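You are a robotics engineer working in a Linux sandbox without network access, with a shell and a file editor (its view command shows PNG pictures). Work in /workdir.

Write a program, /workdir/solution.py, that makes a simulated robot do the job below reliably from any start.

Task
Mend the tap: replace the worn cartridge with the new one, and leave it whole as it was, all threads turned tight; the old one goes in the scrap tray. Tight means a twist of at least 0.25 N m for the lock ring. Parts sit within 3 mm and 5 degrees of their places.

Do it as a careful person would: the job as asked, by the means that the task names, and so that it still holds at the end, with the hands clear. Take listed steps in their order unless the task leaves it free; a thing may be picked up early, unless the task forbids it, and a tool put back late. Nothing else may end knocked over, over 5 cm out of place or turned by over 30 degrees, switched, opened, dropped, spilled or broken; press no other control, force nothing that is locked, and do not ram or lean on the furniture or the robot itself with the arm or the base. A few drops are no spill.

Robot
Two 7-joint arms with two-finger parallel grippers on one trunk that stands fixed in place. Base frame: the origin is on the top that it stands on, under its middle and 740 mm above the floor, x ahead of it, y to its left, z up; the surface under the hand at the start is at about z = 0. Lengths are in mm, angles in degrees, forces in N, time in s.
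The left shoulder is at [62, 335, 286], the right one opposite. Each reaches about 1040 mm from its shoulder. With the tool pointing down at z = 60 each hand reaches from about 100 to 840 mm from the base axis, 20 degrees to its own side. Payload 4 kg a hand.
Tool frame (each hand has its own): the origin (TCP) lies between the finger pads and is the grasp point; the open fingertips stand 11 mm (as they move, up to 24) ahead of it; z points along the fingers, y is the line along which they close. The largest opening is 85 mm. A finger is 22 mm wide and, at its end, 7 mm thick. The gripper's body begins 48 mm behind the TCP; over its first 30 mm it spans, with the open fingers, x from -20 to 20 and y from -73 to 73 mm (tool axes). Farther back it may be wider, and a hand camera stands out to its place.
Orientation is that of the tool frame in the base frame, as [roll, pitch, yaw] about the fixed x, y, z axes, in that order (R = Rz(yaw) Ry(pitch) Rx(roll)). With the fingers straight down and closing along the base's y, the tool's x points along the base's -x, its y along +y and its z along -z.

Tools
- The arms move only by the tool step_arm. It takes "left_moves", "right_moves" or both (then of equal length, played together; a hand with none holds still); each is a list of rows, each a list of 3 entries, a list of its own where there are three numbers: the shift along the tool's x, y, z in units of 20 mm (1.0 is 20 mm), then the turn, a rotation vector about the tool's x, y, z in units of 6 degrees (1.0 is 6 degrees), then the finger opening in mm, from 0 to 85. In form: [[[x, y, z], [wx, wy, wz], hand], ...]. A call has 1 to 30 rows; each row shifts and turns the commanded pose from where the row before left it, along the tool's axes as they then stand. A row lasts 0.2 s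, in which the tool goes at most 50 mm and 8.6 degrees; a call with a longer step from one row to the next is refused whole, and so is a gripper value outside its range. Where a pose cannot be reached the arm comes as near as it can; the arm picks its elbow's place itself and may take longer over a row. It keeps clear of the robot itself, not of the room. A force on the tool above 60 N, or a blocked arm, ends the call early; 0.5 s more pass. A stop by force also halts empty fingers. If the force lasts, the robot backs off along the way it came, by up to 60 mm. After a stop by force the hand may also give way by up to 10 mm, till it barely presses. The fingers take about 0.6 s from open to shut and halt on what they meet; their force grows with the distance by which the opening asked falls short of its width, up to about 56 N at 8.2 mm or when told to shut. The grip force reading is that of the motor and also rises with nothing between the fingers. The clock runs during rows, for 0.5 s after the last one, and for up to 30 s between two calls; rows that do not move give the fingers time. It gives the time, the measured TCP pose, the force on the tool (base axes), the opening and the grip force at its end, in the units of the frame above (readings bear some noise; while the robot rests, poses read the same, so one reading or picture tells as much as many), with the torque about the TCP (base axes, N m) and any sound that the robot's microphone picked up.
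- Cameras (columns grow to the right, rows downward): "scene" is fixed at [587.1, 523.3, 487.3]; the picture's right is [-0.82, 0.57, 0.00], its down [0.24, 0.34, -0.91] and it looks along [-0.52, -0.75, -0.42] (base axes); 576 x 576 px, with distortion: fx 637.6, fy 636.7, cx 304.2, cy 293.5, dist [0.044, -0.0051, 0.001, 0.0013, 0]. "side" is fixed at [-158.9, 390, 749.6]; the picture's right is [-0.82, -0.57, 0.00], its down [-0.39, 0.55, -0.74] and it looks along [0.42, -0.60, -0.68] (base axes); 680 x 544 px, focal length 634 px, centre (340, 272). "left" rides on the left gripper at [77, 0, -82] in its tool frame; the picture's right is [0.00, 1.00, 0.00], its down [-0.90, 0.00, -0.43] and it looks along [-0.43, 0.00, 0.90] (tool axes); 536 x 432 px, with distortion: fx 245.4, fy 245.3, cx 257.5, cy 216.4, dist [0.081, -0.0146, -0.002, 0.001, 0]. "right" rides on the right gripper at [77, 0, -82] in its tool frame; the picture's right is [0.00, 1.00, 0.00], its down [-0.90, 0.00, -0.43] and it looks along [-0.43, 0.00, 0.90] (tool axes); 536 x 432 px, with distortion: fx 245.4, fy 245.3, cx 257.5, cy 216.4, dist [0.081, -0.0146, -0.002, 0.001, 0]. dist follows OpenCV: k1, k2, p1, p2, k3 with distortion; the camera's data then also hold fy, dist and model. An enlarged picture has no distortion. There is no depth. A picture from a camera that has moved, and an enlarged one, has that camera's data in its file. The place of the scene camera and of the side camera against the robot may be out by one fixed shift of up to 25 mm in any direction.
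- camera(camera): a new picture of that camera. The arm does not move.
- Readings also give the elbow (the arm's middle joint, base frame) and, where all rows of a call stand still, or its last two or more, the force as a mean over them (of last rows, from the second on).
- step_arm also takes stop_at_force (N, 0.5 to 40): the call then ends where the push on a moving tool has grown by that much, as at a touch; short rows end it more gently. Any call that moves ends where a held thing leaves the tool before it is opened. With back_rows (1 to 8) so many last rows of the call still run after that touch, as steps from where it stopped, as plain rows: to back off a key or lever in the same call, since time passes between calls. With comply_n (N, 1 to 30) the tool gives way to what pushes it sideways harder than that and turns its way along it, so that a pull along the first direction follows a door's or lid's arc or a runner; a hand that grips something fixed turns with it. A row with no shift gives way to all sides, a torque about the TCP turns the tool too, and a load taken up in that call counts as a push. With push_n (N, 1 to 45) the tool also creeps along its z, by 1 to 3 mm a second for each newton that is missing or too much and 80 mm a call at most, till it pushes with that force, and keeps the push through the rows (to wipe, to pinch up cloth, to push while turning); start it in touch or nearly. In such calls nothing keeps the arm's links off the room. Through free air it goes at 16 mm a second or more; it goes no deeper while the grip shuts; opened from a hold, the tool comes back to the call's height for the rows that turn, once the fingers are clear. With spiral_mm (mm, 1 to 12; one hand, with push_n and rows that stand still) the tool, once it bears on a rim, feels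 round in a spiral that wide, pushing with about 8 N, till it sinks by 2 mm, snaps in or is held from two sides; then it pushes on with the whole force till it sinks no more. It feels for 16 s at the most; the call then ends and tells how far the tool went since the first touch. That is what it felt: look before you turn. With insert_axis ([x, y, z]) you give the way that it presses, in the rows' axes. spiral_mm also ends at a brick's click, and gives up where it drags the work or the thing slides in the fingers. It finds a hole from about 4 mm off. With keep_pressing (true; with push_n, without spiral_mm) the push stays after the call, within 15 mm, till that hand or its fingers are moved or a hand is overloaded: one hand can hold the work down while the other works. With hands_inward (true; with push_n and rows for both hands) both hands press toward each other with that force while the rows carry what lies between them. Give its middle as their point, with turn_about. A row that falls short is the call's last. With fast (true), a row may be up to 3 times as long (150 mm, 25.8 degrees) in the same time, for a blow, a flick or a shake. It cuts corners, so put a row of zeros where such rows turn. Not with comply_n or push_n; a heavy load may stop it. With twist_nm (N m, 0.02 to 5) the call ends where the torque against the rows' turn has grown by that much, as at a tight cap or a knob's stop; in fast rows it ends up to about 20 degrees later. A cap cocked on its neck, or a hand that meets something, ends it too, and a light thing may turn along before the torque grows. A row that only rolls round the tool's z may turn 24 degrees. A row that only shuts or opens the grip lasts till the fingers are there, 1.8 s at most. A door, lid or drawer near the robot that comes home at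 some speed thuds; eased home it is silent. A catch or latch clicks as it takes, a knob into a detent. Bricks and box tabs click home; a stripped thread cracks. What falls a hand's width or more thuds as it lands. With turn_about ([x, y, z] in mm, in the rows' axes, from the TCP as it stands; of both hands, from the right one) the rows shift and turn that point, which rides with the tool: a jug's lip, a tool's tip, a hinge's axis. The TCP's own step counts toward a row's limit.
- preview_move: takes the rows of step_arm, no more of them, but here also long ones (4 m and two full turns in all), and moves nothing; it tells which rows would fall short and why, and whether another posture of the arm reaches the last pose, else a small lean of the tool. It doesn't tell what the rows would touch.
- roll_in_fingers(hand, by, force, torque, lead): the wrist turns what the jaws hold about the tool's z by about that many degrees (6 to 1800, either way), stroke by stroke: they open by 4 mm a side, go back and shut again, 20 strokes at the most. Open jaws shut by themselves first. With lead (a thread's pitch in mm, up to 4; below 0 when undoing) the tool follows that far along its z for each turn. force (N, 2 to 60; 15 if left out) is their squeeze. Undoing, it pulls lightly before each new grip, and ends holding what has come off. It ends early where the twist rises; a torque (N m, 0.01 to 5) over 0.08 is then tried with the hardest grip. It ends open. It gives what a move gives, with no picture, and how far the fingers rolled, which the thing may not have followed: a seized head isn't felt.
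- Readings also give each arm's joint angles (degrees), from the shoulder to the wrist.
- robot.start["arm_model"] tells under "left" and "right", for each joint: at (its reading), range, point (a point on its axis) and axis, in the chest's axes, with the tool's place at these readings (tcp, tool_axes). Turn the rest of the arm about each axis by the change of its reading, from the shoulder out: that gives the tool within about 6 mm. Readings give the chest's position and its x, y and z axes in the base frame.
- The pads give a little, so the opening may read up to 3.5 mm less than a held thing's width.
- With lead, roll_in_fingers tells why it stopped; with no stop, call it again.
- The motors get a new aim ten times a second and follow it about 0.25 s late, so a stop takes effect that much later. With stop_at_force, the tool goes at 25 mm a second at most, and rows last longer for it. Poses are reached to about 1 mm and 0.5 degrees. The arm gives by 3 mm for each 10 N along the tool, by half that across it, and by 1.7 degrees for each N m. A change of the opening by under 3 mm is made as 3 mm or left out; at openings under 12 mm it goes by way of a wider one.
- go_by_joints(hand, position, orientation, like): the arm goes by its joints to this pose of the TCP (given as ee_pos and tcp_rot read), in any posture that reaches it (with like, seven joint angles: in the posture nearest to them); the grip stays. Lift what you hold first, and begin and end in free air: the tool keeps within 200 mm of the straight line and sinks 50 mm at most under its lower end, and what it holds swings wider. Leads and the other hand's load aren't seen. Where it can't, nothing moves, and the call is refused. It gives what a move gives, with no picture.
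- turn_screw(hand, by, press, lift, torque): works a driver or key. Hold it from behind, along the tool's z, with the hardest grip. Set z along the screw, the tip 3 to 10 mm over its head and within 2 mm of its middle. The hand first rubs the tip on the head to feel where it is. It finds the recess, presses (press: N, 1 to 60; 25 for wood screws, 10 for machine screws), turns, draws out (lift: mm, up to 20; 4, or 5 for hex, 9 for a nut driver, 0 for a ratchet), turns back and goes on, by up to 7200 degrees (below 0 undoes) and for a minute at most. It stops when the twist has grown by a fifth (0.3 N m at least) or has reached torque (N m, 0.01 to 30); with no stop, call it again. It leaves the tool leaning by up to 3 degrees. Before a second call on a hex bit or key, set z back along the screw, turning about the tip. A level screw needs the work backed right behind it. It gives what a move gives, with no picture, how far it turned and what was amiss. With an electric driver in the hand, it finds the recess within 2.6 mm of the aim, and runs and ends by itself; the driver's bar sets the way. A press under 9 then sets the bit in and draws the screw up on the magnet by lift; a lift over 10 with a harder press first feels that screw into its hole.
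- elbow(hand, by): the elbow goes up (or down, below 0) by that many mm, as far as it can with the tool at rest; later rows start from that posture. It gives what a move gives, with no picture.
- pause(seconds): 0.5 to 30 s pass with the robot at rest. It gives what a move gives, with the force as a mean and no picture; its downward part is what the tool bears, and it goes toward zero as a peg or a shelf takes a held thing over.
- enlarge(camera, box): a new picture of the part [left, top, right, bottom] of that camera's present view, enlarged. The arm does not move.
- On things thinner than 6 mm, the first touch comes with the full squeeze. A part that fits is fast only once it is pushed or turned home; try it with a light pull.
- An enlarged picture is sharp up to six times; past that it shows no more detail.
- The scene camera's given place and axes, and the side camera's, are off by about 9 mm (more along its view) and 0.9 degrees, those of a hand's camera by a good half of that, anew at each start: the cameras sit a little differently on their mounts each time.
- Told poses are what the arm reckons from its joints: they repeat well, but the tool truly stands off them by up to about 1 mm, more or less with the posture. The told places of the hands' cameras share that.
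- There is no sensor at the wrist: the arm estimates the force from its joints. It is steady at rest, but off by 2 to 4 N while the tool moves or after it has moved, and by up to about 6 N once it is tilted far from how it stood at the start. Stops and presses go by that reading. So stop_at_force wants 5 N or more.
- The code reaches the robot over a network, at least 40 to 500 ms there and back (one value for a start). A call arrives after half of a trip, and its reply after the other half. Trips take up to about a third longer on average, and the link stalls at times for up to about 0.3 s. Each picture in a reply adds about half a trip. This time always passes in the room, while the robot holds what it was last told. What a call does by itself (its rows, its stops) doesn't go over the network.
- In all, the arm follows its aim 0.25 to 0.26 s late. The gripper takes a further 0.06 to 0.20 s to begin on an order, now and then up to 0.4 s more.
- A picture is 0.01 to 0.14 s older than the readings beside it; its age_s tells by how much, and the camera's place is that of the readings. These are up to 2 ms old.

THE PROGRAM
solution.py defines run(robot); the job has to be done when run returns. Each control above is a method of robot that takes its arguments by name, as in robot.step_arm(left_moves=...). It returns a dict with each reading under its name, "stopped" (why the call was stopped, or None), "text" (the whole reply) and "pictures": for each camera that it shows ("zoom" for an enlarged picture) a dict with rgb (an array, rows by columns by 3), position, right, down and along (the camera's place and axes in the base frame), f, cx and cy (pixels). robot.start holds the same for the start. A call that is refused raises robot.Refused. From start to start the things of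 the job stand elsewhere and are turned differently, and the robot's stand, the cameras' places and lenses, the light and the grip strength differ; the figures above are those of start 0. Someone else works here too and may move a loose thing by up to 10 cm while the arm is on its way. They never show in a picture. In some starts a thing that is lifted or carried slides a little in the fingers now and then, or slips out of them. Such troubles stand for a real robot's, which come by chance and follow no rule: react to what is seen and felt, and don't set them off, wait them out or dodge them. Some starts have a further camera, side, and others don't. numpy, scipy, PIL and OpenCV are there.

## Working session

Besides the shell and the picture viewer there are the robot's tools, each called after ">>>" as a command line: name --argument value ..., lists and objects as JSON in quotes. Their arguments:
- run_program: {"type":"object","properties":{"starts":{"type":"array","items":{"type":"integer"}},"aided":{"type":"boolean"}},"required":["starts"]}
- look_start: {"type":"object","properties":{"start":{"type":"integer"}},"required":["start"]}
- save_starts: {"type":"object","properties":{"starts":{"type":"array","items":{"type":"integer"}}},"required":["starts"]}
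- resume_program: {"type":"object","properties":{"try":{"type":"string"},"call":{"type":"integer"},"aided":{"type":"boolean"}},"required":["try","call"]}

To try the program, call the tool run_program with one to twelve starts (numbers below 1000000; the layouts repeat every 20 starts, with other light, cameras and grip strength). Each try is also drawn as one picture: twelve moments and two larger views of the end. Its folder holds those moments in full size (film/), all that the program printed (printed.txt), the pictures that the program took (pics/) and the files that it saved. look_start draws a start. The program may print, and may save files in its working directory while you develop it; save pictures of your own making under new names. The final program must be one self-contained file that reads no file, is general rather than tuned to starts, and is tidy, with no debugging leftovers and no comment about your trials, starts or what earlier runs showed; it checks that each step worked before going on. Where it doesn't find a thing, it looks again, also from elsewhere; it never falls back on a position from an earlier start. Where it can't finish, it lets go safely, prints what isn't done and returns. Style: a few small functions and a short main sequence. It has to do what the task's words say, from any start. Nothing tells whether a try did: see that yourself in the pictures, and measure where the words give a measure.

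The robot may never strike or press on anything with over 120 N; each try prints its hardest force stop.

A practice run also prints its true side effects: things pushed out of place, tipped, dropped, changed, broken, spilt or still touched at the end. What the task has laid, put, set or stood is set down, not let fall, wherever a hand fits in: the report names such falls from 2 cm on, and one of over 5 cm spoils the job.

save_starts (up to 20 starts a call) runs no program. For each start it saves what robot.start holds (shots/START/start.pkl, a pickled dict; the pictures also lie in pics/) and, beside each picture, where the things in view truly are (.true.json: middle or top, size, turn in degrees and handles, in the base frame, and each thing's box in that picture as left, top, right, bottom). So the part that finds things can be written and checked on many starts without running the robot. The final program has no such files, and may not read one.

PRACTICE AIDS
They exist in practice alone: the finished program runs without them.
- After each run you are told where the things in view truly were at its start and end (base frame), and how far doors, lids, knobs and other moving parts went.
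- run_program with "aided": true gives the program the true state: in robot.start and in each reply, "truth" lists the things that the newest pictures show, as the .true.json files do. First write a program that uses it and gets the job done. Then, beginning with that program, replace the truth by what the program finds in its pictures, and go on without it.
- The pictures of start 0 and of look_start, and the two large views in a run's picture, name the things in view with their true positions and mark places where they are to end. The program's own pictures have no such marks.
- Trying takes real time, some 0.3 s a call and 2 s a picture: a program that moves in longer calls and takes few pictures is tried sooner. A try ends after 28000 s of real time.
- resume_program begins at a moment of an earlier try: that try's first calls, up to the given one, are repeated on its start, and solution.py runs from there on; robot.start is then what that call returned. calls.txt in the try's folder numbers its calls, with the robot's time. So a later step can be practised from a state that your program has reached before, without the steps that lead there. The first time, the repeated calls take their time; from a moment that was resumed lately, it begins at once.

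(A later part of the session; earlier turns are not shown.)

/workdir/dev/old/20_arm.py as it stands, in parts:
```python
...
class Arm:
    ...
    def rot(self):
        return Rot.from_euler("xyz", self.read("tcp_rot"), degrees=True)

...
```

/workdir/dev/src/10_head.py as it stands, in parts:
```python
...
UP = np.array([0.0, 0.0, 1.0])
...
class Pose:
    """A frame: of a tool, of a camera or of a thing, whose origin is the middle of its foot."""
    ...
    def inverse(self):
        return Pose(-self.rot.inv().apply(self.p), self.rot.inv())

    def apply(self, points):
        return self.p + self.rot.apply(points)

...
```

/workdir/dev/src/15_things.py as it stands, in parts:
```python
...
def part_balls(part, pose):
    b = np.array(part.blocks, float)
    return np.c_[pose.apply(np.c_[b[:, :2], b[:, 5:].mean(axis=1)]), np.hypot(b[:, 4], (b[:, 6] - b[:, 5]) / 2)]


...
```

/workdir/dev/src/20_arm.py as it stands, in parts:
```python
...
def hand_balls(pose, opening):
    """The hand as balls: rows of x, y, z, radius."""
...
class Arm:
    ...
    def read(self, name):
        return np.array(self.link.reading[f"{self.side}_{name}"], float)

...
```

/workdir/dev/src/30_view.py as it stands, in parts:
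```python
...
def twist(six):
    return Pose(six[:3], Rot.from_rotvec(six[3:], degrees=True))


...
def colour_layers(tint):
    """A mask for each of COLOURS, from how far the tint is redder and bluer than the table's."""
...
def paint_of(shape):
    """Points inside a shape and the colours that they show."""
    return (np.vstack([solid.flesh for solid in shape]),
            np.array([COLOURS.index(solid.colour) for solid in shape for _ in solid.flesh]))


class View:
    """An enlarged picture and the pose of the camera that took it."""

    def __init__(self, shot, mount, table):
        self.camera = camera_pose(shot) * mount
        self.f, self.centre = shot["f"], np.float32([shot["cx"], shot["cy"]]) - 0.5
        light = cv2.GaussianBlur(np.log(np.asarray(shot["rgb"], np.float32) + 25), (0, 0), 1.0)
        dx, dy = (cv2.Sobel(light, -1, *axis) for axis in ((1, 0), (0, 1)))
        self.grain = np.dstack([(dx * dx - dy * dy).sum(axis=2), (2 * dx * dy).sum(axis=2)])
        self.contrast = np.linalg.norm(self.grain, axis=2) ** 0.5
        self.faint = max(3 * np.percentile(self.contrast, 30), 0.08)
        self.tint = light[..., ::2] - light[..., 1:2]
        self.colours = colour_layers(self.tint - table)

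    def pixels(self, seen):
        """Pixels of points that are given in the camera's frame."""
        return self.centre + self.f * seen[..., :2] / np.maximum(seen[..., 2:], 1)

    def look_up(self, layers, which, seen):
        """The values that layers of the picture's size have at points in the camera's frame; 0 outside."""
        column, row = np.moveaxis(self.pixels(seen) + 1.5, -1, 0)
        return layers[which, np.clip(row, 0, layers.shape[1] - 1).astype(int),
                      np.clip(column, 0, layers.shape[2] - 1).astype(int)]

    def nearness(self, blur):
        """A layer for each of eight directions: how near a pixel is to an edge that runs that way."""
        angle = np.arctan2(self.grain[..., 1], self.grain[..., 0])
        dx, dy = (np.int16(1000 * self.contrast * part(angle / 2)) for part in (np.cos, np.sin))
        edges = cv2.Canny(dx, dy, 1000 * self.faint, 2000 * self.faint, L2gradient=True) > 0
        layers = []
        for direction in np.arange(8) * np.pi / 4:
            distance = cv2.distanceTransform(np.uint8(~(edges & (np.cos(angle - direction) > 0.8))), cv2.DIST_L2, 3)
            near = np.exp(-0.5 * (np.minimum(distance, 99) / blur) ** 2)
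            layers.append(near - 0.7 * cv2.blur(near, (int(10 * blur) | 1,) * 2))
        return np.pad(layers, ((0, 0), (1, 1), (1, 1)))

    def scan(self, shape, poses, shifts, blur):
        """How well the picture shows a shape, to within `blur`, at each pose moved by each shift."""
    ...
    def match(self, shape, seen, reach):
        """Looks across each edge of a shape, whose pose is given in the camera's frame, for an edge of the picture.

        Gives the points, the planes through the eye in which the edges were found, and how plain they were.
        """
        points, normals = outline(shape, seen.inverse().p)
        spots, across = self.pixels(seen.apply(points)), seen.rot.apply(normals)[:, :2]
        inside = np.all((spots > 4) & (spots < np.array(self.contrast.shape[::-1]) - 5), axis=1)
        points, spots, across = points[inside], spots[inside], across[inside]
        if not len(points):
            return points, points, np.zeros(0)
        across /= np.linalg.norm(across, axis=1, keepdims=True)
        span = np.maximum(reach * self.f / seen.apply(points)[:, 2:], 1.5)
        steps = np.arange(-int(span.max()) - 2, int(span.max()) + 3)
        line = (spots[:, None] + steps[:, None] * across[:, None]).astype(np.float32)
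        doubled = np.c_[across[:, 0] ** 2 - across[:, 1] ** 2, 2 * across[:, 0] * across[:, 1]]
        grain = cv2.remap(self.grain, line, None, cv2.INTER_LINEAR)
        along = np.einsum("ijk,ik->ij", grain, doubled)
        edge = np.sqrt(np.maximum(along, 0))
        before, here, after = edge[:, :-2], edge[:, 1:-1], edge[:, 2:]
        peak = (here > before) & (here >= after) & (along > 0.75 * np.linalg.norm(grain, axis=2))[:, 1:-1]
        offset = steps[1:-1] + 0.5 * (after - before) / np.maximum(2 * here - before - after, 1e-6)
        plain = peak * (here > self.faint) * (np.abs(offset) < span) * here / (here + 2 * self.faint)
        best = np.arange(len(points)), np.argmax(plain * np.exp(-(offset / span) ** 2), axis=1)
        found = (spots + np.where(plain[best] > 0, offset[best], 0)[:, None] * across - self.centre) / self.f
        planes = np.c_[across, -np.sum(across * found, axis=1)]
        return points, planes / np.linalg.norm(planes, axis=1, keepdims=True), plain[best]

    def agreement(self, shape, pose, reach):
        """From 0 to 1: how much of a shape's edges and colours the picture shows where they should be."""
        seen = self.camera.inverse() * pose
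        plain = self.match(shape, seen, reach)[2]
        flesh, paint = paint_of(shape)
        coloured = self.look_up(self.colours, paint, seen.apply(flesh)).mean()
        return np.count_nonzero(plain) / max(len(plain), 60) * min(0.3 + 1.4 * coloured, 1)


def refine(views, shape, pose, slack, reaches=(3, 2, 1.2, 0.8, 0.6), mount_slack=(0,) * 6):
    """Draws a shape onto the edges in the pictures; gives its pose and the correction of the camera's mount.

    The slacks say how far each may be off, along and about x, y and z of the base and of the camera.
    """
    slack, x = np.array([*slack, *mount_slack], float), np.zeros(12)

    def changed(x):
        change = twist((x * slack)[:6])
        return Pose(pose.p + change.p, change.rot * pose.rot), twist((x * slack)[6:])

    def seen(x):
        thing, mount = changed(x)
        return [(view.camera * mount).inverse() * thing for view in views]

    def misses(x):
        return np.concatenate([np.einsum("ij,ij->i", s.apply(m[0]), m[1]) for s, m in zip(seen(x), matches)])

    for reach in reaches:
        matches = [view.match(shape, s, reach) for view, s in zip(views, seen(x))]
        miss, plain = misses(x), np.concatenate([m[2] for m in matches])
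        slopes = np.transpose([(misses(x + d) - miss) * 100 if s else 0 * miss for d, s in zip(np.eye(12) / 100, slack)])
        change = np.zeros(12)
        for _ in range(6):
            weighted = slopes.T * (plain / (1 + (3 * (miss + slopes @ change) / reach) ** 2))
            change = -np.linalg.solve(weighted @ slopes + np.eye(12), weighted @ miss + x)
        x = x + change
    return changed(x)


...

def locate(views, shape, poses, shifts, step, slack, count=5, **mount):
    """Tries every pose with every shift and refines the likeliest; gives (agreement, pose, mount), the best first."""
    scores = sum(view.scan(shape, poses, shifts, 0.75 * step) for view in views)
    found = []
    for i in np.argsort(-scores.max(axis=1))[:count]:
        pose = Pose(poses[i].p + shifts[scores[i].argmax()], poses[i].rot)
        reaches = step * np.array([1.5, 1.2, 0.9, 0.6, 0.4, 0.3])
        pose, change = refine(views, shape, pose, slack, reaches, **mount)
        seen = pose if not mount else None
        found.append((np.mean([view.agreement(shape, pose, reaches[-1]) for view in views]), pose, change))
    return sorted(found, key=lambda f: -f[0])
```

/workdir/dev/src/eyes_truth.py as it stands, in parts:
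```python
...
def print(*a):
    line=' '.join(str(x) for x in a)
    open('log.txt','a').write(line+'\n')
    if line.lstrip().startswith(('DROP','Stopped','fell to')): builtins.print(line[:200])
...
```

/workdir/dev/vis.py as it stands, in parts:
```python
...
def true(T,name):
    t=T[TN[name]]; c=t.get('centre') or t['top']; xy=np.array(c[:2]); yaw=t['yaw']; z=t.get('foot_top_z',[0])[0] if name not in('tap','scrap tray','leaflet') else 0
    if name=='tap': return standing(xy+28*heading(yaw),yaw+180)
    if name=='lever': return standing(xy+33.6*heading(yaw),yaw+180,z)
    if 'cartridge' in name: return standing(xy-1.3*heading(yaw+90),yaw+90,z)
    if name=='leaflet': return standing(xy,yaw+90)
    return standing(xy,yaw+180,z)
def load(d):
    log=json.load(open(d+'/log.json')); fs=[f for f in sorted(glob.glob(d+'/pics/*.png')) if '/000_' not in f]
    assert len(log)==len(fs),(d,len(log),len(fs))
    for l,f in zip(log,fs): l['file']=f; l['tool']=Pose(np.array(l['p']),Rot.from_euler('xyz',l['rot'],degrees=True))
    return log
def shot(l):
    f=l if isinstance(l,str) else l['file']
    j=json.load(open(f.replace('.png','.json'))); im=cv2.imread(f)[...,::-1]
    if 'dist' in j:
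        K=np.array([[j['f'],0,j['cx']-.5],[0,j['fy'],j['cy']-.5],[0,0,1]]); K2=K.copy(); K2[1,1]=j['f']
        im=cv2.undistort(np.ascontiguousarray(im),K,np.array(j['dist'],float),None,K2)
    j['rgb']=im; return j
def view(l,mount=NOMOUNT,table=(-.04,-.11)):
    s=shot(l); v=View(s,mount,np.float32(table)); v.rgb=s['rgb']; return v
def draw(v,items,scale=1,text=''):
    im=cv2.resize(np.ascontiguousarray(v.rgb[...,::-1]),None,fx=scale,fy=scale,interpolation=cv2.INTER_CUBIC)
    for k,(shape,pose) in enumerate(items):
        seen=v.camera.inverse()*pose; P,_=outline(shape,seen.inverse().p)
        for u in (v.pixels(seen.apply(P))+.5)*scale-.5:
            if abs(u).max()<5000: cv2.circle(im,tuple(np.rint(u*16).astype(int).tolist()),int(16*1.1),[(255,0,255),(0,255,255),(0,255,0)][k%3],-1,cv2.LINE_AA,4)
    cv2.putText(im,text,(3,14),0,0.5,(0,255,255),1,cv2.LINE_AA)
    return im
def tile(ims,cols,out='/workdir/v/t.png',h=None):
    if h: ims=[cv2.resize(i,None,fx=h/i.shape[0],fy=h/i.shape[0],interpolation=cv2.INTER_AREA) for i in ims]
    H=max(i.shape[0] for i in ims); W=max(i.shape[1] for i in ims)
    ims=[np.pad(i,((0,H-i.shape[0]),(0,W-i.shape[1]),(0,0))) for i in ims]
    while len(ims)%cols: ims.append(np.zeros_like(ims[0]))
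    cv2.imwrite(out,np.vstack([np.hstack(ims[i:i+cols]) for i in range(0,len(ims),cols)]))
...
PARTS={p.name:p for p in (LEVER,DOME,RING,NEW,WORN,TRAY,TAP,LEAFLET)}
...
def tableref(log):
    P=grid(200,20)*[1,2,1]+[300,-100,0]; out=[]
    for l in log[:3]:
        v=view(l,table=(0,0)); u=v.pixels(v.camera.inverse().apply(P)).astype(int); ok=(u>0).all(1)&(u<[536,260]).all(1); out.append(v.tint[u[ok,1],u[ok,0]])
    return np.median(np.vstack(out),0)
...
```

```bash
cd /workdir; cat dev/src/eyes_truth.py dev/tail_truth.py dev/vis.py; cat v/s1.py v/s2.py; ls runs | tail -30; cat dev/fake.py
```

```text
import json,builtins
def print(*a):
    line=' '.join(str(x) for x in a)
    open('log.txt','a').write(line+'\n')
    if line.lstrip().startswith(('DROP','Stopped','fell to')): builtins.print(line[:200])
TN={NEW:'new cartridge',WORN:'worn cartridge',LEVER:'tap lever',DOME:'dome cover',RING:'lock ring',TAP:'tap body',TRAY:'faucet scrap',LEAFLET:'leaflet'}
MOUNT=Pose(np.array([77.,0,-82]),Rot.from_matrix(np.array([[0,1,0],[-.9026,0,-.4305],[-.4305,0,.9026]]).T))
class Eyes:
    def __init__(s,job):
        s.job=job; s.link=job.link; s.robot=job.link.robot; s.T={}; s.log=[]; s.lens=s.robot.start['pictures']['right']; s.rel0=None; s.was=None
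        call=s.link.call
        def logged(name,**kw):
            r=call(name,**kw); s.watch(name,r,kw); return r
        s.link.call=logged; s.watch('start',s.robot.start,{})
    def watch(s,name,r,kw):
        R=s.job.hand; t0=s.link.reading['time_s']
        if r.get('heard'): print('   heard',r['heard'],t0)
        if name!='pic' and name!='start' and ('reach' in r['text'] or 'short' in r['text'] or 'spiral_mm' in kw or (r['stopped'] and 'asked' not in r['stopped'])): print('   !!',t0,R.pose.p,[l for l in r['text'].split('\n') if not l.startswith(('left_','right_','chest','time_s','left joints','right joints'))])
        if name=='go_by_joints': print('   swing',t0,round(t0-s.tprev,1),s.jprev,'->',R.read('joint angles').round().tolist())
        s.tprev=t0; s.jprev=R.read('joint angles').round().tolist()
        if r['stopped'] and ('twist_nm' in kw or 'stop_at_force' in kw): print('   ',t0,{k:v for k,v in kw.items() if 'moves' not in k},R.pose.p,round(R.pose.yaw),R.read('wrist_force'),R.read('torque')[2],R.read('joint angles'),'STOP' if r['stopped'] else '')
        for t in r.get('truth',[]):
            old=s.T.get(t['name'])
            if old and 'centre' in t and t['name']!=TN.get(R.load) and (np.abs(np.subtract(old['centre'],t['centre'])).max()>2 or abs(old['tilt']-t['tilt'])>3):
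                print('   MOVED',t0,t['name'],old['centre'],old['yaw'],'->',t['centre'],t['yaw'],t['tilt'],'hand',R.pose.p)
            s.T[t['name']]=t
        if R.load is not s.was: s.rel0=None; s.was=R.load
        if R.load and TN[R.load] in s.T and R.load not in s.job.room.fitted:
            t=s.T[TN[R.load]]
            rel=np.r_[R.pose.inverse().apply(np.array(t['centre'])),wrap(t['yaw']-yaw_and_tilt(R.pose.rot)[0]),t['tilt']]
            if s.rel0 is None: s.rel0=rel
            d=rel-s.rel0; d[3]=wrap(d[3])
            if np.abs(d[:3]).max()>2.2 or np.abs(d[3:]).max()>2.5:
                print('   SLID',t0,R.load.name,d.round(1),'hand',R.pose.p,'op',R.read('opening'),R.read('finger_force')); s.rel0=rel
    def true(s,thing):
        t=s.T[TN[thing]]; c=t.get('centre') or t['top']; xy=np.array(c[:2]); yaw=t['yaw']; z=t.get('foot_top_z',[0])[0] if isinstance(thing,Part) else 0
        if thing is TAP: return standing(xy+28*heading(yaw),yaw+180)
        if thing is LEVER: return standing(xy+33.6*heading(yaw),yaw+180,z)
        if thing in(NEW,WORN): return standing(xy-1.3*heading(yaw+90),yaw+90,z)
        if thing is LEAFLET: return standing(xy,yaw+90)
        return standing(xy,yaw+180,z)
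    def snap(s,tag,P=None,rad=None):
        R=s.job.hand
        if P is None: r=s.robot.camera(camera='right')
        else:
            x,y,z=(R.pose*MOUNT).inverse().apply(P); f=s.lens['f']; u,v,h=f*x/z+s.lens['cx'],f*y/z+s.lens['cy'],rad*f/z
            r=s.robot.enlarge(camera='right',box=[int(max(0,u-h)),int(max(0,v-h)),int(min(536,u+h)),int(min(432,v+h))])
        s.watch('pic',r,{})
        s.log.append(dict(tag=tag,truth=dict(s.T),p=list(R.pose.p),rot=list(R.read('tcp_rot')),opening=float(R.read('opening')),load=R.load and R.load.name,fitted=[p.name for p in s.job.room.fitted],t=s.link.reading['time_s']))
        json.dump(s.log,open('log.json','w'))
    def survey(s):
        R=s.job.hand
        for x,y,yaw in((340,-300,0),(300,80,90),(220,-100,180)): s.job.travel(Pose(np.array([x,y,440.]),downward(yaw))); s.snap('V')
        for n in (TAP,TRAY,LEAFLET,NEW): s.job.room.at[n]=s.true(n)
    def calibrate(s):
        job=s.job; tap=job.room.at[TAP]; out=job.hand.outward(Pose(tap.p,downward(0)))
        for turn,z,x,y in [(-135,300,0,50),(-45,215,-10,0),(45,215,-10,0),(135,215,-10,0)]:
            job.travel(Pose(at(tap.p,z),downward(out+turn))*standing((x,y))); s.snap('cal_wide',at(tap.p,50),100); s.snap('cal',at(tap.p,145),40)
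    def measure_tap(s):
        tap=s.job.room.at[TAP]; s.snap('tap_wide',at(tap.p,50),100); s.snap('tap_top',at(tap.p,122),42); s.job.room.at[TAP]=s.true(TAP); return True
    def measure(s,thing):
        before=s.job.room.at[thing]; s.snap('table_'+thing.name,before.apply([25 if thing is LEVER else 0,0,35 if thing in(NEW,WORN) else 15]),80 if thing in(LEVER,TRAY) else 55)
        if np.linalg.norm(s.true(thing).p-before.p)>20: return False
        s.job.room.at[thing]=s.true(thing); return True
    def search(s,thing):
        job=s.job; before=job.room.at[thing]; job.hand.move(job.hand.pose.level(300)); s.snap('search_'+thing.name); s.snap('searchzoom_'+thing.name,before.p,170)
        job.room.at[thing]=s.true(thing)
    def measure_hold(s):
        R=s.job.hand; s.snap('held_'+R.load.name,(R.pose*R.hold).apply([0,0,40 if R.load in(NEW,WORN) else 12]),42)
        t=s.T[TN[R.load]]
        if t['tilt']>3: print('   tilted in hand',t); return
        new=R.pose.inverse()*s.true(R.load); print('   hold',R.load.name,(new.p-R.hold.p).round(1),np.degrees((R.hold.rot.inv()*new.rot).as_rotvec()).round(1))
        if R.load in(RING,DOME,NEW,WORN): new=Pose(new.p,R.hold.rot)
        R.hold=new
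    def free(s,balls):
        return balls[:,0].max()<540 and balls[:,1].min()>-540
    def recover(s,part):
        job=s.job; R=job.hand; print('   DROP',part.name,s.link.reading['time_s'],R.pose.p); s.link.call('pause',seconds=1.5); R.jaws(85); s.snap('drop0'); R.move(R.pose.level(max(R.z,330))); s.snap('drop1')
        s.snap('drop2',at(R.pose.p,0),170)
        print('   fell to',s.T[TN[part]])
        if part in job.room.fitted: job.room.fitted.remove(part)
        if s.T[TN[part]]['tilt']>5 or s.true(part).p[2]>5:
            job.travel(Pose(np.array([300,-120,440.]),downward(0))); s.snap('dropB'); print('   fell to',s.T[TN[part]])
            raise Trouble('not upright on the table')
        job.room.at[part]=s.true(part)
_bring=None
def _wrap(name):
    f=getattr(Job,name)
    def g(self,*a):
        print(name,self.link.reading['time_s'],[getattr(x,'name',getattr(x,'__name__',None)) or (np.r_[x.p,x.yaw].round(1) if isinstance(x,Pose) else x) for x in a],self.hand.read('joint angles'))
        return f(self,*a)
    g.__name__=name
    setattr(Job,name,g)
for n in 'take_off pick_up park scrap fit steady set_down press withdraw'.split(): _wrap(n)
"""Offline harness for the perception code."""
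import sys,json,glob,types,time,pickle,os,numpy as np,cv2
FILES=['10_head.py','12_shapes.py','15_things.py','20_arm.py','30_view.py']
S=types.ModuleType('S'); sys.modules['S']=S; S.PIXEL=0.5
exec(compile(''.join(open('/workdir/dev/src/'+f).read() for f in FILES),'S','exec'),S.__dict__)
from S import *
np.set_printoptions(precision=2,suppress=True,linewidth=200)
NOMOUNT=Pose(np.zeros(3),Rot.identity())
TN={'new cartridge':'new cartridge','worn cartridge':'worn cartridge','lever':'tap lever','dome':'dome cover','lock ring':'lock ring','tap':'tap body','scrap tray':'faucet scrap','leaflet':'leaflet'}
def true(T,name):
    t=T[TN[name]]; c=t.get('centre') or t['top']; xy=np.array(c[:2]); yaw=t['yaw']; z=t.get('foot_top_z',[0])[0] if name not in('tap','scrap tray','leaflet') else 0
    if name=='tap': return standing(xy+28*heading(yaw),yaw+180)
    if name=='lever': return standing(xy+33.6*heading(yaw),yaw+180,z)
    if 'cartridge' in name: return standing(xy-1.3*heading(yaw+90),yaw+90,z)
    if name=='leaflet': return standing(xy,yaw+90)
    return standing(xy,yaw+180,z)
def load(d):
    log=json.load(open(d+'/log.json')); fs=[f for f in sorted(glob.glob(d+'/pics/*.png')) if '/000_' not in f]
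    assert len(log)==len(fs),(d,len(log),len(fs))
    for l,f in zip(log,fs): l['file']=f; l['tool']=Pose(np.array(l['p']),Rot.from_euler('xyz',l['rot'],degrees=True))
    return log
def shot(l):
    f=l if isinstance(l,str) else l['file']
    j=json.load(open(f.replace('.png','.json'))); im=cv2.imread(f)[...,::-1]
    if 'dist' in j:
        K=np.array([[j['f'],0,j['cx']-.5],[0,j['fy'],j['cy']-.5],[0,0,1]]); K2=K.copy(); K2[1,1]=j['f']
        im=cv2.undistort(np.ascontiguousarray(im),K,np.array(j['dist'],float),None,K2)
    j['rgb']=im; return j
def view(l,mount=NOMOUNT,table=(-.04,-.11)):
    s=shot(l); v=View(s,mount,np.float32(table)); v.rgb=s['rgb']; return v
def draw(v,items,scale=1,text=''):
    im=cv2.resize(np.ascontiguousarray(v.rgb[...,::-1]),None,fx=scale,fy=scale,interpolation=cv2.INTER_CUBIC)
    for k,(shape,pose) in enumerate(items):
        seen=v.camera.inverse()*pose; P,_=outline(shape,seen.inverse().p)
        for u in (v.pixels(seen.apply(P))+.5)*scale-.5:
            if abs(u).max()<5000: cv2.circle(im,tuple(np.rint(u*16).astype(int).tolist()),int(16*1.1),[(255,0,255),(0,255,255),(0,255,0)][k%3],-1,cv2.LINE_AA,4)
    cv2.putText(im,text,(3,14),0,0.5,(0,255,255),1,cv2.LINE_AA)
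    return im
def tile(ims,cols,out='/workdir/v/t.png',h=None):
    if h: ims=[cv2.resize(i,None,fx=h/i.shape[0],fy=h/i.shape[0],interpolation=cv2.INTER_AREA) for i in ims]
    H=max(i.shape[0] for i in ims); W=max(i.shape[1] for i in ims)
    ims=[np.pad(i,((0,H-i.shape[0]),(0,W-i.shape[1]),(0,0))) for i in ims]
    while len(ims)%cols: ims.append(np.zeros_like(ims[0]))
    cv2.imwrite(out,np.vstack([np.hstack(ims[i:i+cols]) for i in range(0,len(ims),cols)]))
def six(p): return np.r_[p.p,p.rot.as_rotvec(degrees=True)]
RUNS=sorted(glob.glob('/workdir/runs/021_*')+glob.glob('/workdir/runs/023_*'))
PARTS={p.name:p for p in (LEVER,DOME,RING,NEW,WORN,TRAY,TAP,LEAFLET)}
def tapshape(names): return TAP.shape+tuple(s.moved(standing((0,0),PARTS[n].front,PARTS[n].seat)) for n in names for s in PARTS[n].shape)
ALL=['worn cartridge','lock ring','dome','lever']
def tableref(log):
    P=grid(200,20)*[1,2,1]+[300,-100,0]; out=[]
    for l in log[:3]:
        v=view(l,table=(0,0)); u=v.pixels(v.camera.inverse().apply(P)).astype(int); ok=(u>0).all(1)&(u<[536,260]).all(1); out.append(v.tint[u[ok,1],u[ok,0]])
    return np.median(np.vstack(out),0)
def err(p,q): return np.r_[p.p-q.p,wrap(p.yaw-q.yaw)]
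import sys; sys.path.insert(0,'/workdir/dev')
from vis import *
ims=[]
for d in RUNS[int(sys.argv[1])::int(sys.argv[2])]:
    log=load(d); ref=tableref(log); V=[view(l,table=ref) for l in log[:3]]; T=log[3]['truth']; out=[]; items=[]; t=time.time()
    for thing,shape,xs,ys,yaws,step in((TAP,tapshape(ALL),(200,400),(-300,-100,100,300),range(0,360,12),10),(TRAY,TRAY.shape,(100,300,500),(-500,-300,-100,100,300,500),range(0,180,20),10),
        (LEAFLET,LEAFLET.shape,(500,700),(-300,-100,100,300),range(-42,43,6),16),(NEW,NEW.shape,(0,200,400),(-500,-300,-100,100,300),(0,),5)):
        poses=[standing((x,y),a) for x in xs for y in ys for a in yaws]
        c=likeliest(V,shape,poses,grid(100,step),step*.7,4)
        r=[refine(V,shape,p,(10,10,0,0,0,8),(step*1.5,step,step*.6))[0] for p in c]; ag=[np.mean([v.agreement(shape,p,5) for v in V]) for p in r]
        p=r[int(np.argmax(ag))]; e=err(p,true(T,thing.name)); out.append(f'{thing.name[:5]} {e[[0,1,3]].round()} {np.round(ag,2)}'); items.append((shape,p))
    print(d[-3:],*out,round(time.time()-t,1)); ims+=[draw(v,items) for v in V]
tile(ims[:6],3)
import sys; sys.path.insert(0,'/workdir/dev')
from vis import *
M=pickle.load(open('v/mounts.pkl','rb')); sh=tapshape(ALL); rng=np.random.default_rng(0); E=[]
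for d in RUNS:
    log=load(d); ref=tableref(log); tap=true(log[3]['truth'],'tap'); t=time.time(); m0=twist(M[d][:6])
    extra=m0*twist(rng.normal(size=6)*[4.5,4.5,5.5,.4,.4,.4])   # a fresh, larger error
    V=[view(l,extra,ref) for l in log[:3]]
    p=likeliest(V,sh,[standing((x,y),a) for x in (200,400) for y in (-100,100) for a in range(0,360,12)],grid(100,10),7,1)[0]
    p,m1=refine(V,sh,p,(10,10,0,0,0,8),(20,15,15,10,10,7,5,4),(4,4,4,.4,.4,.4)); e1=err(p,tap); m1=extra*m1
    V=[view(l,m1,ref) for l in log if l['tag'].startswith('cal')]
    p,m2=refine(V,sh,p,(5,5,0,0,0,3),(10,8,6,5,4,3,2,1.5,1,.8,.6),(4,4,4,.4,.4,.4)); m2=m1*m2
    V=[view(l,m2,ref) for l in log if l['tag'].startswith('cal')]; E.append(six(m0.inverse()*m2))
    print(d[-3:],'true',six(extra.inverse()*m0)[:3].round(),'survey',e1[[0,1,3]].round(1),six(m0.inverse()*m1)[:3].round(),'cal',err(p,tap)[[0,1,3]].round(1),E[-1],np.round(np.mean([v.agreement(sh,p) for v in V]),2),round(time.time()-t,1))
print(np.mean(E,0),np.std(E,0))
019_start15
019_start2
019_start5
019_start9
020_start9
021_start100
021_start101
021_start102
021_start103
021_start104
021_start105
021_start106
021_start107
021_start108
021_start110
021_start112
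021_start115
022_start110
023_start109
023_start111
023_start113
023_start114
023_start116
023_start117
023_start118
023_start119
023_start120
023_start122
023_start130
023_start135
"""Planner test: kinematics only."""
import sys,json,glob,pickle,time,types,numpy as np
src=''.join(open('/workdir/dev/src/'+f).read() for f in ('10_head.py','15_things.py','20_arm.py','50_job.py'))
S=types.ModuleType('S'); sys.modules['S']=S; exec(compile(src,'S','exec'),S.__dict__)
from S import *
def layout(i):
    T={}
    for f in glob.glob(f'/workdir/shots/{i}/pics/*.true.json'):
        j=json.load(open(f)); j=j if isinstance(j,list) else j.get('things',j)
        for t in j: T[t['name']]=t
    c=T['new cartridge']; l=T['leaflet']
    return {TAP:standing(T['dome cover']['centre'],90),TRAY:standing(T['faucet scrap']['top'],90),LEAFLET:standing(l['centre'],l['yaw']+90),NEW:standing(c['centre'],c['yaw']+90)}
class Fake:
    Refused=KeyError
    def __init__(s,i):
        s.start=pickle.load(open(f'/workdir/shots/{i}/start.pkl','rb')); s.r=dict(s.start); s.arms={}; s.worst=0; s.path=0
    def set(s,side,pose):
        a=s.arms[side]; q=a.posture(pose,180)
        if q is None: print('     out of reach',side,pose.p.round(),round(pose.yaw))
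        else:
            s.r[side+'_joint angles']=q
            s.r[side+'_elbow']=a.shoulder+421*at(np.sin(np.radians(q[1]))*heading(a.sign*q[0]),np.cos(np.radians(q[1])))
        s.r[side+'_ee_pos']=pose.p; s.r[side+'_tcp_rot']=pose.rot.as_euler('xyz',degrees=True)
    def go_by_joints(s,hand,position,orientation,like):
        s.set(hand,Pose(np.array(position),Rot.from_euler('xyz',orientation,degrees=True))); return dict(s.r)
    def step_arm(s,**kw):
        side='left' if 'left_moves' in kw else 'right'; a=s.arms[side]; p=a.pose
        for sh,w,g in kw[side+'_moves']:
            sh=np.array(sh)*20; w=np.array(w)*6
            assert np.linalg.norm(sh)<=50 and (np.linalg.norm(w)<=8.6 or (np.linalg.norm(w[:2])==0 and abs(w[2])<=24)),(sh,w)
            p=p*Pose(sh,Rot.from_rotvec(w,degrees=True))
            if a.load: s.path+=np.linalg.norm(sh)
        s.set(side,p); s.r[side+'_opening']=g if g else s.width
        return dict(s.r,stopped=None)
class Eyes:
    def __init__(s,job): s.job=job
    def survey(s):
        [s.job.travel(Pose(np.array([x,y,440.]),downward(yaw))) for x,y,yaw in((340,-300,0),(300,80,90),(220,-100,180))]; s.job.room.at.update(LAY)
    def calibrate(s):
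        job=s.job; tap=job.room.at[TAP]; out=job.hand.outward(Pose(tap.p,downward(0)))
        for turn,z,x,y in [(-135,300,0,50),(-45,215,-10,0),(45,215,-10,0),(135,215,-10,0)]:
            job.travel(Pose(at(tap.p,z),downward(out+turn))*standing((x,y)))
    def measure_tap(s): return True
    def measure(s,t):
        if RNG is not None and t not in s.__dict__.setdefault('moved',[]) and RNG.random()<0.5:
            s.moved.append(t); room=s.job.room
            for _ in range(100):
                q=standing(room.at[t].p[:2]+RNG.uniform(50,100)*heading(RNG.uniform(0,360)),room.at[t].yaw+RNG.uniform(-20,20))
                b=part_balls(t,q) if t is not TRAY else np.array([[*q.p,70]])
                if room.gaps(b,[t]).min()>10: room.at[t]=q; print('   moved',t.name,q.p.round()); break
        return True
    def measure_hold(s): pass
    def free(s,balls): return balls[:,0].max()<540 and balls[:,1].min()>-600
S.Eyes=Eyes
def pull(s,stroke):
    if s.hand.load is LEVER and not s.steadied: 
        p=s.room.steadying(s.helper,s.hand); print('   steady',(s.room.at[TAP].inverse()*p).p.round(),round(p.yaw),'apart',round(apart(hand_balls(p,0),s.hand.body()))); return False
    return True
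Job.pull=pull
def unscrew(s,start):
    s.turn(-STROKE,12,1); s.regrip(start); s.turn(-STROKE,12,1); return True
Job.unscrew=unscrew
def tighten(s):
    start=s.hand.pose; s.turn(STROKE,12,1); s.regrip(start); s.turn(STROKE,12,1)
Job.tighten=tighten
Job.push_in=lambda s,p:None
Job.press=lambda s,part,p:s.let_go(None)
def touch(s,z,force=6): s.move(s.pose.level(z+(8 if s.side=='left' else 6))); return True
Arm.touch=touch
co=Job.close_on
def close_on(s,part,hold,pose):
    s.link.robot.width=part.width
    if part not in s.room.fitted: print('   grasp',part.name,s.room.at[part].p.round(),'turn',round(hold.inverse().yaw),'lean',round(np.degrees(np.linalg.norm(yaw_and_tilt(pose.rot)[1]))),'leeway',round(s.room.leeway(s.hand,pose,opening_for(part),[part])))
    return co(s,part,hold,pose)
Job.close_on=close_on
sd=Job.set_down
def set_down(s,place):
    print('   set',s.hand.load.name,place.p.round(),round(place.yaw)); return sd(s,place)
Job.set_down=set_down
ini=Job.__init__
def init(s,robot):
    ini(s,robot); robot.arms={'left':s.helper,'right':s.hand}; robot.width=0
Job.__init__=init
RNG=None
if __name__=='__main__':
    for a in sys.argv[1:]:
        i=int(a); LAY=layout(i%20); RNG=np.random.default_rng(i) if i>=20 else None; t=time.time(); print('==',i,LAY[TAP].p,LAY[LEAFLET].p); f=Fake(i%20); S.run(f); print('   cpu',round(time.time()-t,1),'carried',round(f.path))
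```

```bash
cd /workdir; python3 - <<'E'
import sys; sys.path.insert(0,'dev')
from vis import *
log=load('runs/023_start109')
for l in log: 
    s=json.load(open(l['file'].replace('.png','.json'))); im=cv2.imread(l['file'])
    print(l['tag'],round(l['t']),im.shape[:2],round(s['f']),np.round(l['p']),l['load'])
E
cat runs/023_start109/pics/004*.json | head -50; for i in $(seq 0 19); do python3 - <<E
import json,glob
T={}
for f in glob.glob('/workdir/shots/$i/pics/*.true.json'):
    j=json.load(open(f)); j=j if isinstance(j,list) else j.get('things',j)
    for t in j: T[t['name']]=t
print($i,{n[:7]:[round(v) for v in (t.get('centre') or t['top'])[:2]]+[round(t['yaw'])] for n,t in T.items() if n[:3] in ('dom','new','fau','lea')}, [n for n in T if n[:3] not in ('dom','new','fau','lea','tap','loc','wor')])
E
done
```

```text
V 25 (432, 536) 245 [ 340. -300.  440.] None
V 32 (432, 536) 245 [300.  79. 440.] None
V 35 (432, 536) 245 [ 219. -100.  440.] None
cal_wide 46 (434, 536) 740 [239. -55. 300.] None
cal 46 (434, 536) 1358 [239. -55. 300.] None
cal_wide 51 (434, 536) 557 [280. -51. 215.] None
cal 51 (434, 536) 899 [280. -51. 215.] None
cal_wide 58 (434, 536) 560 [291. -60. 216.] None
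cal 58 (434, 536) 915 [291. -60. 216.] None
cal_wide 62 (434, 536) 557 [300. -49. 215.] None
cal 62 (434, 536) 907 [300. -49. 215.] None
tap_wide 77 (434, 536) 582 [290. -50. 223.] None
tap_top 77 (434, 536) 1039 [290. -50. 223.] None
tap_wide 132 (434, 536) 580 [290. -49. 223.] None
tap_top 132 (434, 536) 1019 [290. -49. 223.] None
held_lever 154 (434, 536) 617 [ 359. -220.   68.] lever
tap_wide 194 (434, 536) 526 [290. -51. 195.] None
tap_top 194 (434, 536) 899 [290. -51. 195.] None
held_dome 222 (434, 536) 614 [ 480. -240.   67.] dome
tap_wide 233 (434, 536) 531 [290. -50. 197.] None
tap_top 233 (434, 536) 906 [290. -50. 197.] None
held_lock ring 328 (434, 536) 617 [ 400. -320.   68.] lock ring
tap_wide 340 (434, 536) 586 [290. -50. 225.] None
tap_top 340 (434, 536) 1038 [290. -50. 225.] None
held_worn cartridge 366 (434, 536) 750 [270. 195. 160.] worn cartridge
table_scrap tray 366 (434, 536) 654 [270. 195. 160.] worn cartridge
table_new cartridge 377 (434, 536) 859 [ 225. -224.  156.] None
tap_wide 392 (434, 536) 599 [306. -50. 255.] new cartridge
tap_top 392 (434, 536) 1087 [306. -50. 255.] new cartridge
held_new cartridge 392 (434, 536) 750 [306. -50. 255.] new cartridge
table_lock ring 412 (434, 536) 720 [ 399. -320.   97.] None
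table_lock ring 422 (434, 536) 720 [ 401. -320.   97.] None
tap_wide 446 (434, 536) 565 [309. -56. 222.] lock ring
tap_top 446 (434, 536) 987 [309. -56. 222.] lock ring
held_lock ring 446 (434, 536) 617 [309. -56. 222.] lock ring
table_dome 558 (434, 536) 724 [ 480. -240.   97.] None
tap_wide 579 (434, 536) 565 [289. -70. 223.] dome
tap_top 579 (434, 536) 987 [289. -70. 223.] dome
held_dome 579 (434, 536) 614 [289. -70. 223.] dome
table_lever 611 (434, 536) 529 [ 359. -220.   98.] None
search_lever 613 (432, 536) 245 [ 359. -219.  300.] None
searchzoom_lever 613 (434, 536) 494 [ 359. -219.  300.] None
table_lever 617 (434, 536) 532 [ 333. -278.   98.] None
tap_wide 630 (434, 536) 565 [290. -29. 223.] lever
tap_top 630 (434, 536) 987 [290. -29. 223.] lever
held_lever 630 (434, 536) 617 [290. -29. 223.] lever
0 {'new car': [117, -151, 156], 'dome co': [240, -100, -90], 'faucet ': [220, 145, -90], 'leaflet': [512, -49, -84]} ['scrap tray']
1 {'new car': [140, -98, 88], 'dome co': [290, 50, -90], 'faucet ': [270, 295, -90], 'leaflet': [513, 62, -93]} ['scrap tray']
2 {'new car': [7, -183, -43], 'dome co': [190, -50, -90], 'faucet ': [170, 195, -90], 'leaflet': [487, -97, -78]} ['small enamel tin']
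3 {'new car': [172, 71, 109], 'dome co': [290, 50, -90], 'faucet ': [270, 295, -90], 'leaflet': [522, 46, -106]} ['scrap tray']
4 {'new car': [386, -212, 88], 'dome co': [290, -50, -90], 'faucet ': [270, 195, -90], 'leaflet': [571, -15, -102]} ['scrap tray']
5 {'new car': [250, -394, -110], 'dome co': [240, -150, -90], 'faucet ': [220, 95, -90], 'leaflet': [521, -97, -96]} ['small enamel tin']
6 {'new car': [278, -189, 61], 'dome co': [290, 0, -90], 'faucet ': [270, 245, -90], 'leaflet': [550, -25, -86]} ['scrap tray']
7 {'new car': [165, -271, -163], 'dome co': [290, -150, -90], 'faucet ': [270, 95, -90], 'leaflet': [561, -145, -81]} ['scrap tray']
8 {'new car': [256, -310, -26], 'dome co': [240, -150, -90], 'faucet ': [220, 95, -90], 'leaflet': [451, -51, -90]} []
9 {'new car': [209, -233, 121], 'dome co': [290, -50, -90], 'faucet ': [270, 195, -90], 'leaflet': [531, 50, -93]} ['scrap tray']
10 {'new car': [78, -175, 115], 'dome co': [240, -100, -90], 'faucet ': [220, 145, -90], 'leaflet': [508, -186, -93]} []
11 {'new car': [258, -208, 86], 'dome co': [240, 0, -90], 'faucet ': [220, 245, -90], 'leaflet': [508, -85, -85]} ['scrap tray']
12 {'new car': [75, -94, 113], 'dome co': [190, -100, -90], 'faucet ': [170, 145, -90], 'leaflet': [439, -207, -77]} ['small enamel tin']
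13 {'new car': [175, -78, 125], 'dome co': [290, 50, -90], 'faucet ': [270, 295, -90], 'leaflet': [562, 160, -105]} ['scrap tray']
14 {'new car': [433, -124, -37], 'dome co': [290, 0, -90], 'faucet ': [270, 245, -90], 'leaflet': [637, 92, -82]} ['scrap tray']
15 {'new car': [273, -88, -11], 'dome co': [240, 50, -90], 'faucet ': [220, 295, -90], 'leaflet': [418, -26, -91]} ['scrap tray']
16 {'new car': [123, -245, -121], 'dome co': [240, 0, -90], 'faucet ': [220, 245, -90], 'leaflet': [521, 75, -93]} ['scrap tray']
17 {'new car': [231, -235, 20], 'dome co': [290, -50, -90], 'faucet ': [270, 195, -90], 'leaflet': [566, -26, -89]} ['scrap tray']
18 {'new car': [234, -319, 14], 'dome co': [190, -50, -90], 'faucet ': [170, 195, -90], 'leaflet': [480, -25, -83]} ['small enamel tin']
19 {'new car': [83, -154, 92], 'dome co': [190, -150, -90], 'faucet ': [170, 95, -90], 'leaflet': [419, -16, -84]} ['small enamel tin']cat: 'runs/023_start109/pics/004*.json': No such file or directory
```

```bash
cd /workdir; export OMP_NUM_THREADS=1 OPENBLAS_NUM_THREADS=1; python3 - <<'E'
import sys; sys.path.insert(0,'dev')
from vis import *
log=load('runs/023_start109')
ims=[cv2.imread(l['file']) for l in log[:3]]
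ims+=[cv2.imread(l['file']) for l in log if l['tag'].startswith(('search','table_lever','held_new','table_new','table_scrap'))][:6]
tile(ims,3)
E
```

```text
(no output)
```

View /workdir/v/t.png

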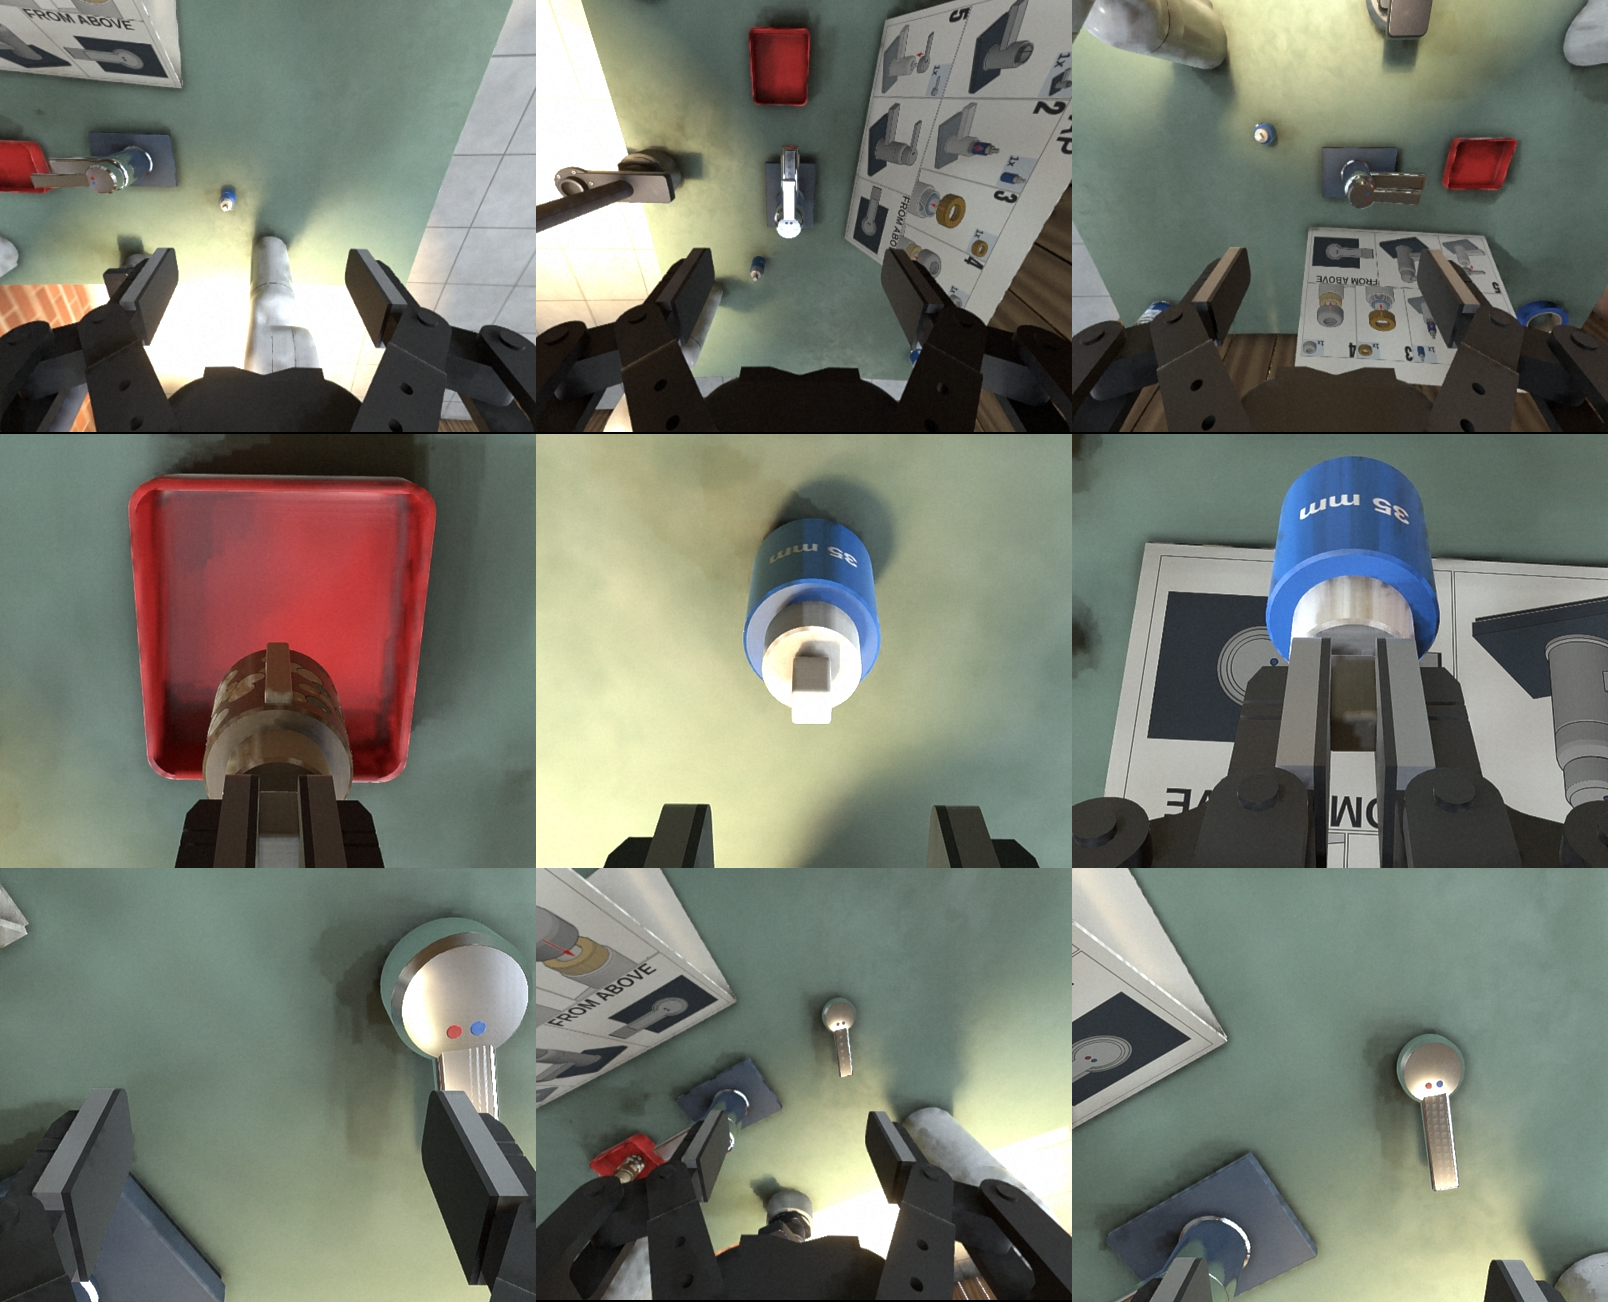

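```bash
cd /workdir; export OMP_NUM_THREADS=1 OPENBLAS_NUM_THREADS=1; python3 - <<'E'
import re
p='dev/src/30_view.py'; s=open(p).read()
s=s.replace('''    """An enlarged picture and the pose of the camera that took it."""

    def __init__(self, shot, mount, table):''','''    """An enlarged picture, the pose of the camera that took it, and what the hand (given as balls) leaves in sight."""

    def __init__(self, shot, mount, table, hand):''')
s=s.replace('''        self.colours = colour_layers(self.tint - table)
''','''        sight = np.zeros(np.add(self.contrast.shape, 2), np.uint8)
        sight[5:-5, 5:-5] = 1
        for seen, radius in zip(self.camera.inverse().apply(hand[:, :3]), hand[:, 3]):
            if seen[2] > 1.5 * radius:
                cv2.circle(sight, self.pixels(seen).astype(int).tolist(), int(1.1 * self.f * radius / seen[2]), 0, -1)
        self.sight = sight[None] > 0
        self.colours = colour_layers(self.tint - table) & self.sight
''')
s=s.replace('''        return np.pad(layers, ((0, 0), (1, 1), (1, 1)))

    def scan''','''        return np.pad(layers, ((0, 0), (1, 1), (1, 1))) * self.sight

    def scan''')
s=s.replace('''        spots, across = self.pixels(seen.apply(points)), seen.rot.apply(normals)[:, :2]
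        inside = np.all((spots > 4) & (spots < np.array(self.contrast.shape[::-1]) - 5), axis=1)
        points, spots, across = points[inside], spots[inside], across[inside]
        if not len(points):
            return points, points, np.zeros(0)
''','''        inside = self.look_up(self.sight, 0, seen.apply(points))
        if not inside.any():
            return np.zeros((0, 3)), np.zeros((0, 3)), np.zeros(0)
        points, across = points[inside], seen.rot.apply(normals[inside])[:, :2]
        spots = self.pixels(seen.apply(points))
''')
i=s.index('    def agreement'); j=s.index('def refine')
s=s[:i]+'''    def tally(self, shape, pose, reach):
        """Of a shape's edge points and of its coloured points: how many are confirmed, and how many are in sight."""
        seen = self.camera.inverse() * pose
        plain = self.match(shape, seen, reach)[2]
        flesh, paint = paint_of(shape)
        return (np.count_nonzero(plain), len(plain), self.look_up(self.colours, paint, seen.apply(flesh)).sum(),
                self.look_up(self.sight, 0, seen.apply(flesh)).sum())


def agreement(views, shape, pose, reach=0.6):
    """From 0 to 1: how much of a shape's edges and colours the pictures show where they should be."""
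    found, edges, coloured, flesh = np.sum([view.tally(shape, pose, reach) for view in views], axis=0)
    return (found + 20) / (edges + 60) * min(0.3 + 1.4 * coloured / (flesh + 1), 1)


'''+s[j:]
i=s.index('def locate')
s=s[:i]+'''def locate(views, shape, poses, shifts, step, slack, count=6, allowed=None):
    """Tries every pose with every shift and refines the likeliest; gives (agreement, pose) pairs, the best first."""
    scores = sum(view.scan(shape, poses, shifts, 0.75 * step) for view in views)
    if allowed:
        scores[~np.array([allowed(pose.apply(10 * UP) + shifts) for pose in poses])] = -1
    reaches, found = step * np.array([1.5, 1.2, 0.9, 0.6, 0.4, 0.3]), []
    for i in np.argsort(-scores.max(axis=1))[:count]:
        pose = refine(views, shape, Pose(poses[i].p + shifts[scores[i].argmax()], poses[i].rot), slack, reaches)[0]
        found.append((agreement(views, shape, pose, reaches[-1]), pose))
    return sorted(found, key=lambda f: -f[0])
'''
open(p,'w').write(s)
p='dev/vis.py'; s=open(p).read()
s=s.replace('''    s=shot(l); v=View(s,mount,np.float32(table)); v.rgb=s['rgb']; return v''','''    s=shot(l); balls=hand_balls(l['tool'],l['opening'])
    if l['load'] and not l['tag'].startswith('held'):
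        part=PARTS[l['load']]; balls=np.r_[balls,part_balls(part,true(l['truth'],part.name))]
    v=View(s,mount,np.float32(table),balls); v.rgb=s['rgb']; return v''')
s=s.replace('''    im=cv2.resize(np.ascontiguousarray(v.rgb[...,::-1]),''','''    im=np.ascontiguousarray(v.rgb[...,::-1]); cv2.drawContours(im,cv2.findContours(np.uint8(v.sight[0,1:-1,1:-1]),cv2.RETR_LIST,cv2.CHAIN_APPROX_NONE)[0],-1,(0,160,255),1)
    im=cv2.resize(im,''')
open(p,'w').write(s)
E
cat > v/m1.py <<'E'
import sys; sys.path.insert(0,'/workdir/dev')
from vis import *
M=pickle.load(open('v/mounts.pkl','rb'))
d='/workdir/runs/023_start109'; log=load(d); m=twist(M[d][:6]); ref=tableref(log)
ims=[]
for i in (0,11,15,18,24,25,27,29,31,33,37,43):
    l=log[i]; v=view(l,m,ref); ims.append(draw(v,[],text=l['tag']))
tile(ims,4,h=330)
E
python3 v/m1.py; grep -h "fell to" runs/02[13]_*/log.txt | cut -c1-330
```

```text
   fell to {'name': 'lock ring', 'centre': [381.0, -247.0, 8.0], 'size': [50.0, 50.0, 15.0], 'yaw': 111.0, 'tilt': 0, 'foot_top_z': [0.0, 15.0]}
   fell to {'name': 'new cartridge', 'centre': [270.0, -282.0, 19.0], 'size': [35.0, 38.0, 71.0], 'yaw': 38.0, 'tilt': 90, 'foot_top_z': [-5.0, 43.0]}
   fell to {'name': 'new cartridge', 'centre': [270.0, -282.0, 19.0], 'size': [35.0, 38.0, 71.0], 'yaw': 38.0, 'tilt': 90, 'foot_top_z': [-5.0, 43.0]}
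   fell to {'name': 'new cartridge', 'centre': [120.0, -152.0, 36.0], 'size': [35.0, 38.0, 71.0], 'yaw': 157.0, 'tilt': 0, 'foot_top_z': [0.0, 71.0]}
   fell to {'name': 'new cartridge', 'centre': [66.0, -22.0, 17.0], 'size': [35.0, 38.0, 71.0], 'yaw': -35.0, 'tilt': 90, 'foot_top_z': [-8.0, 42.0]}
```

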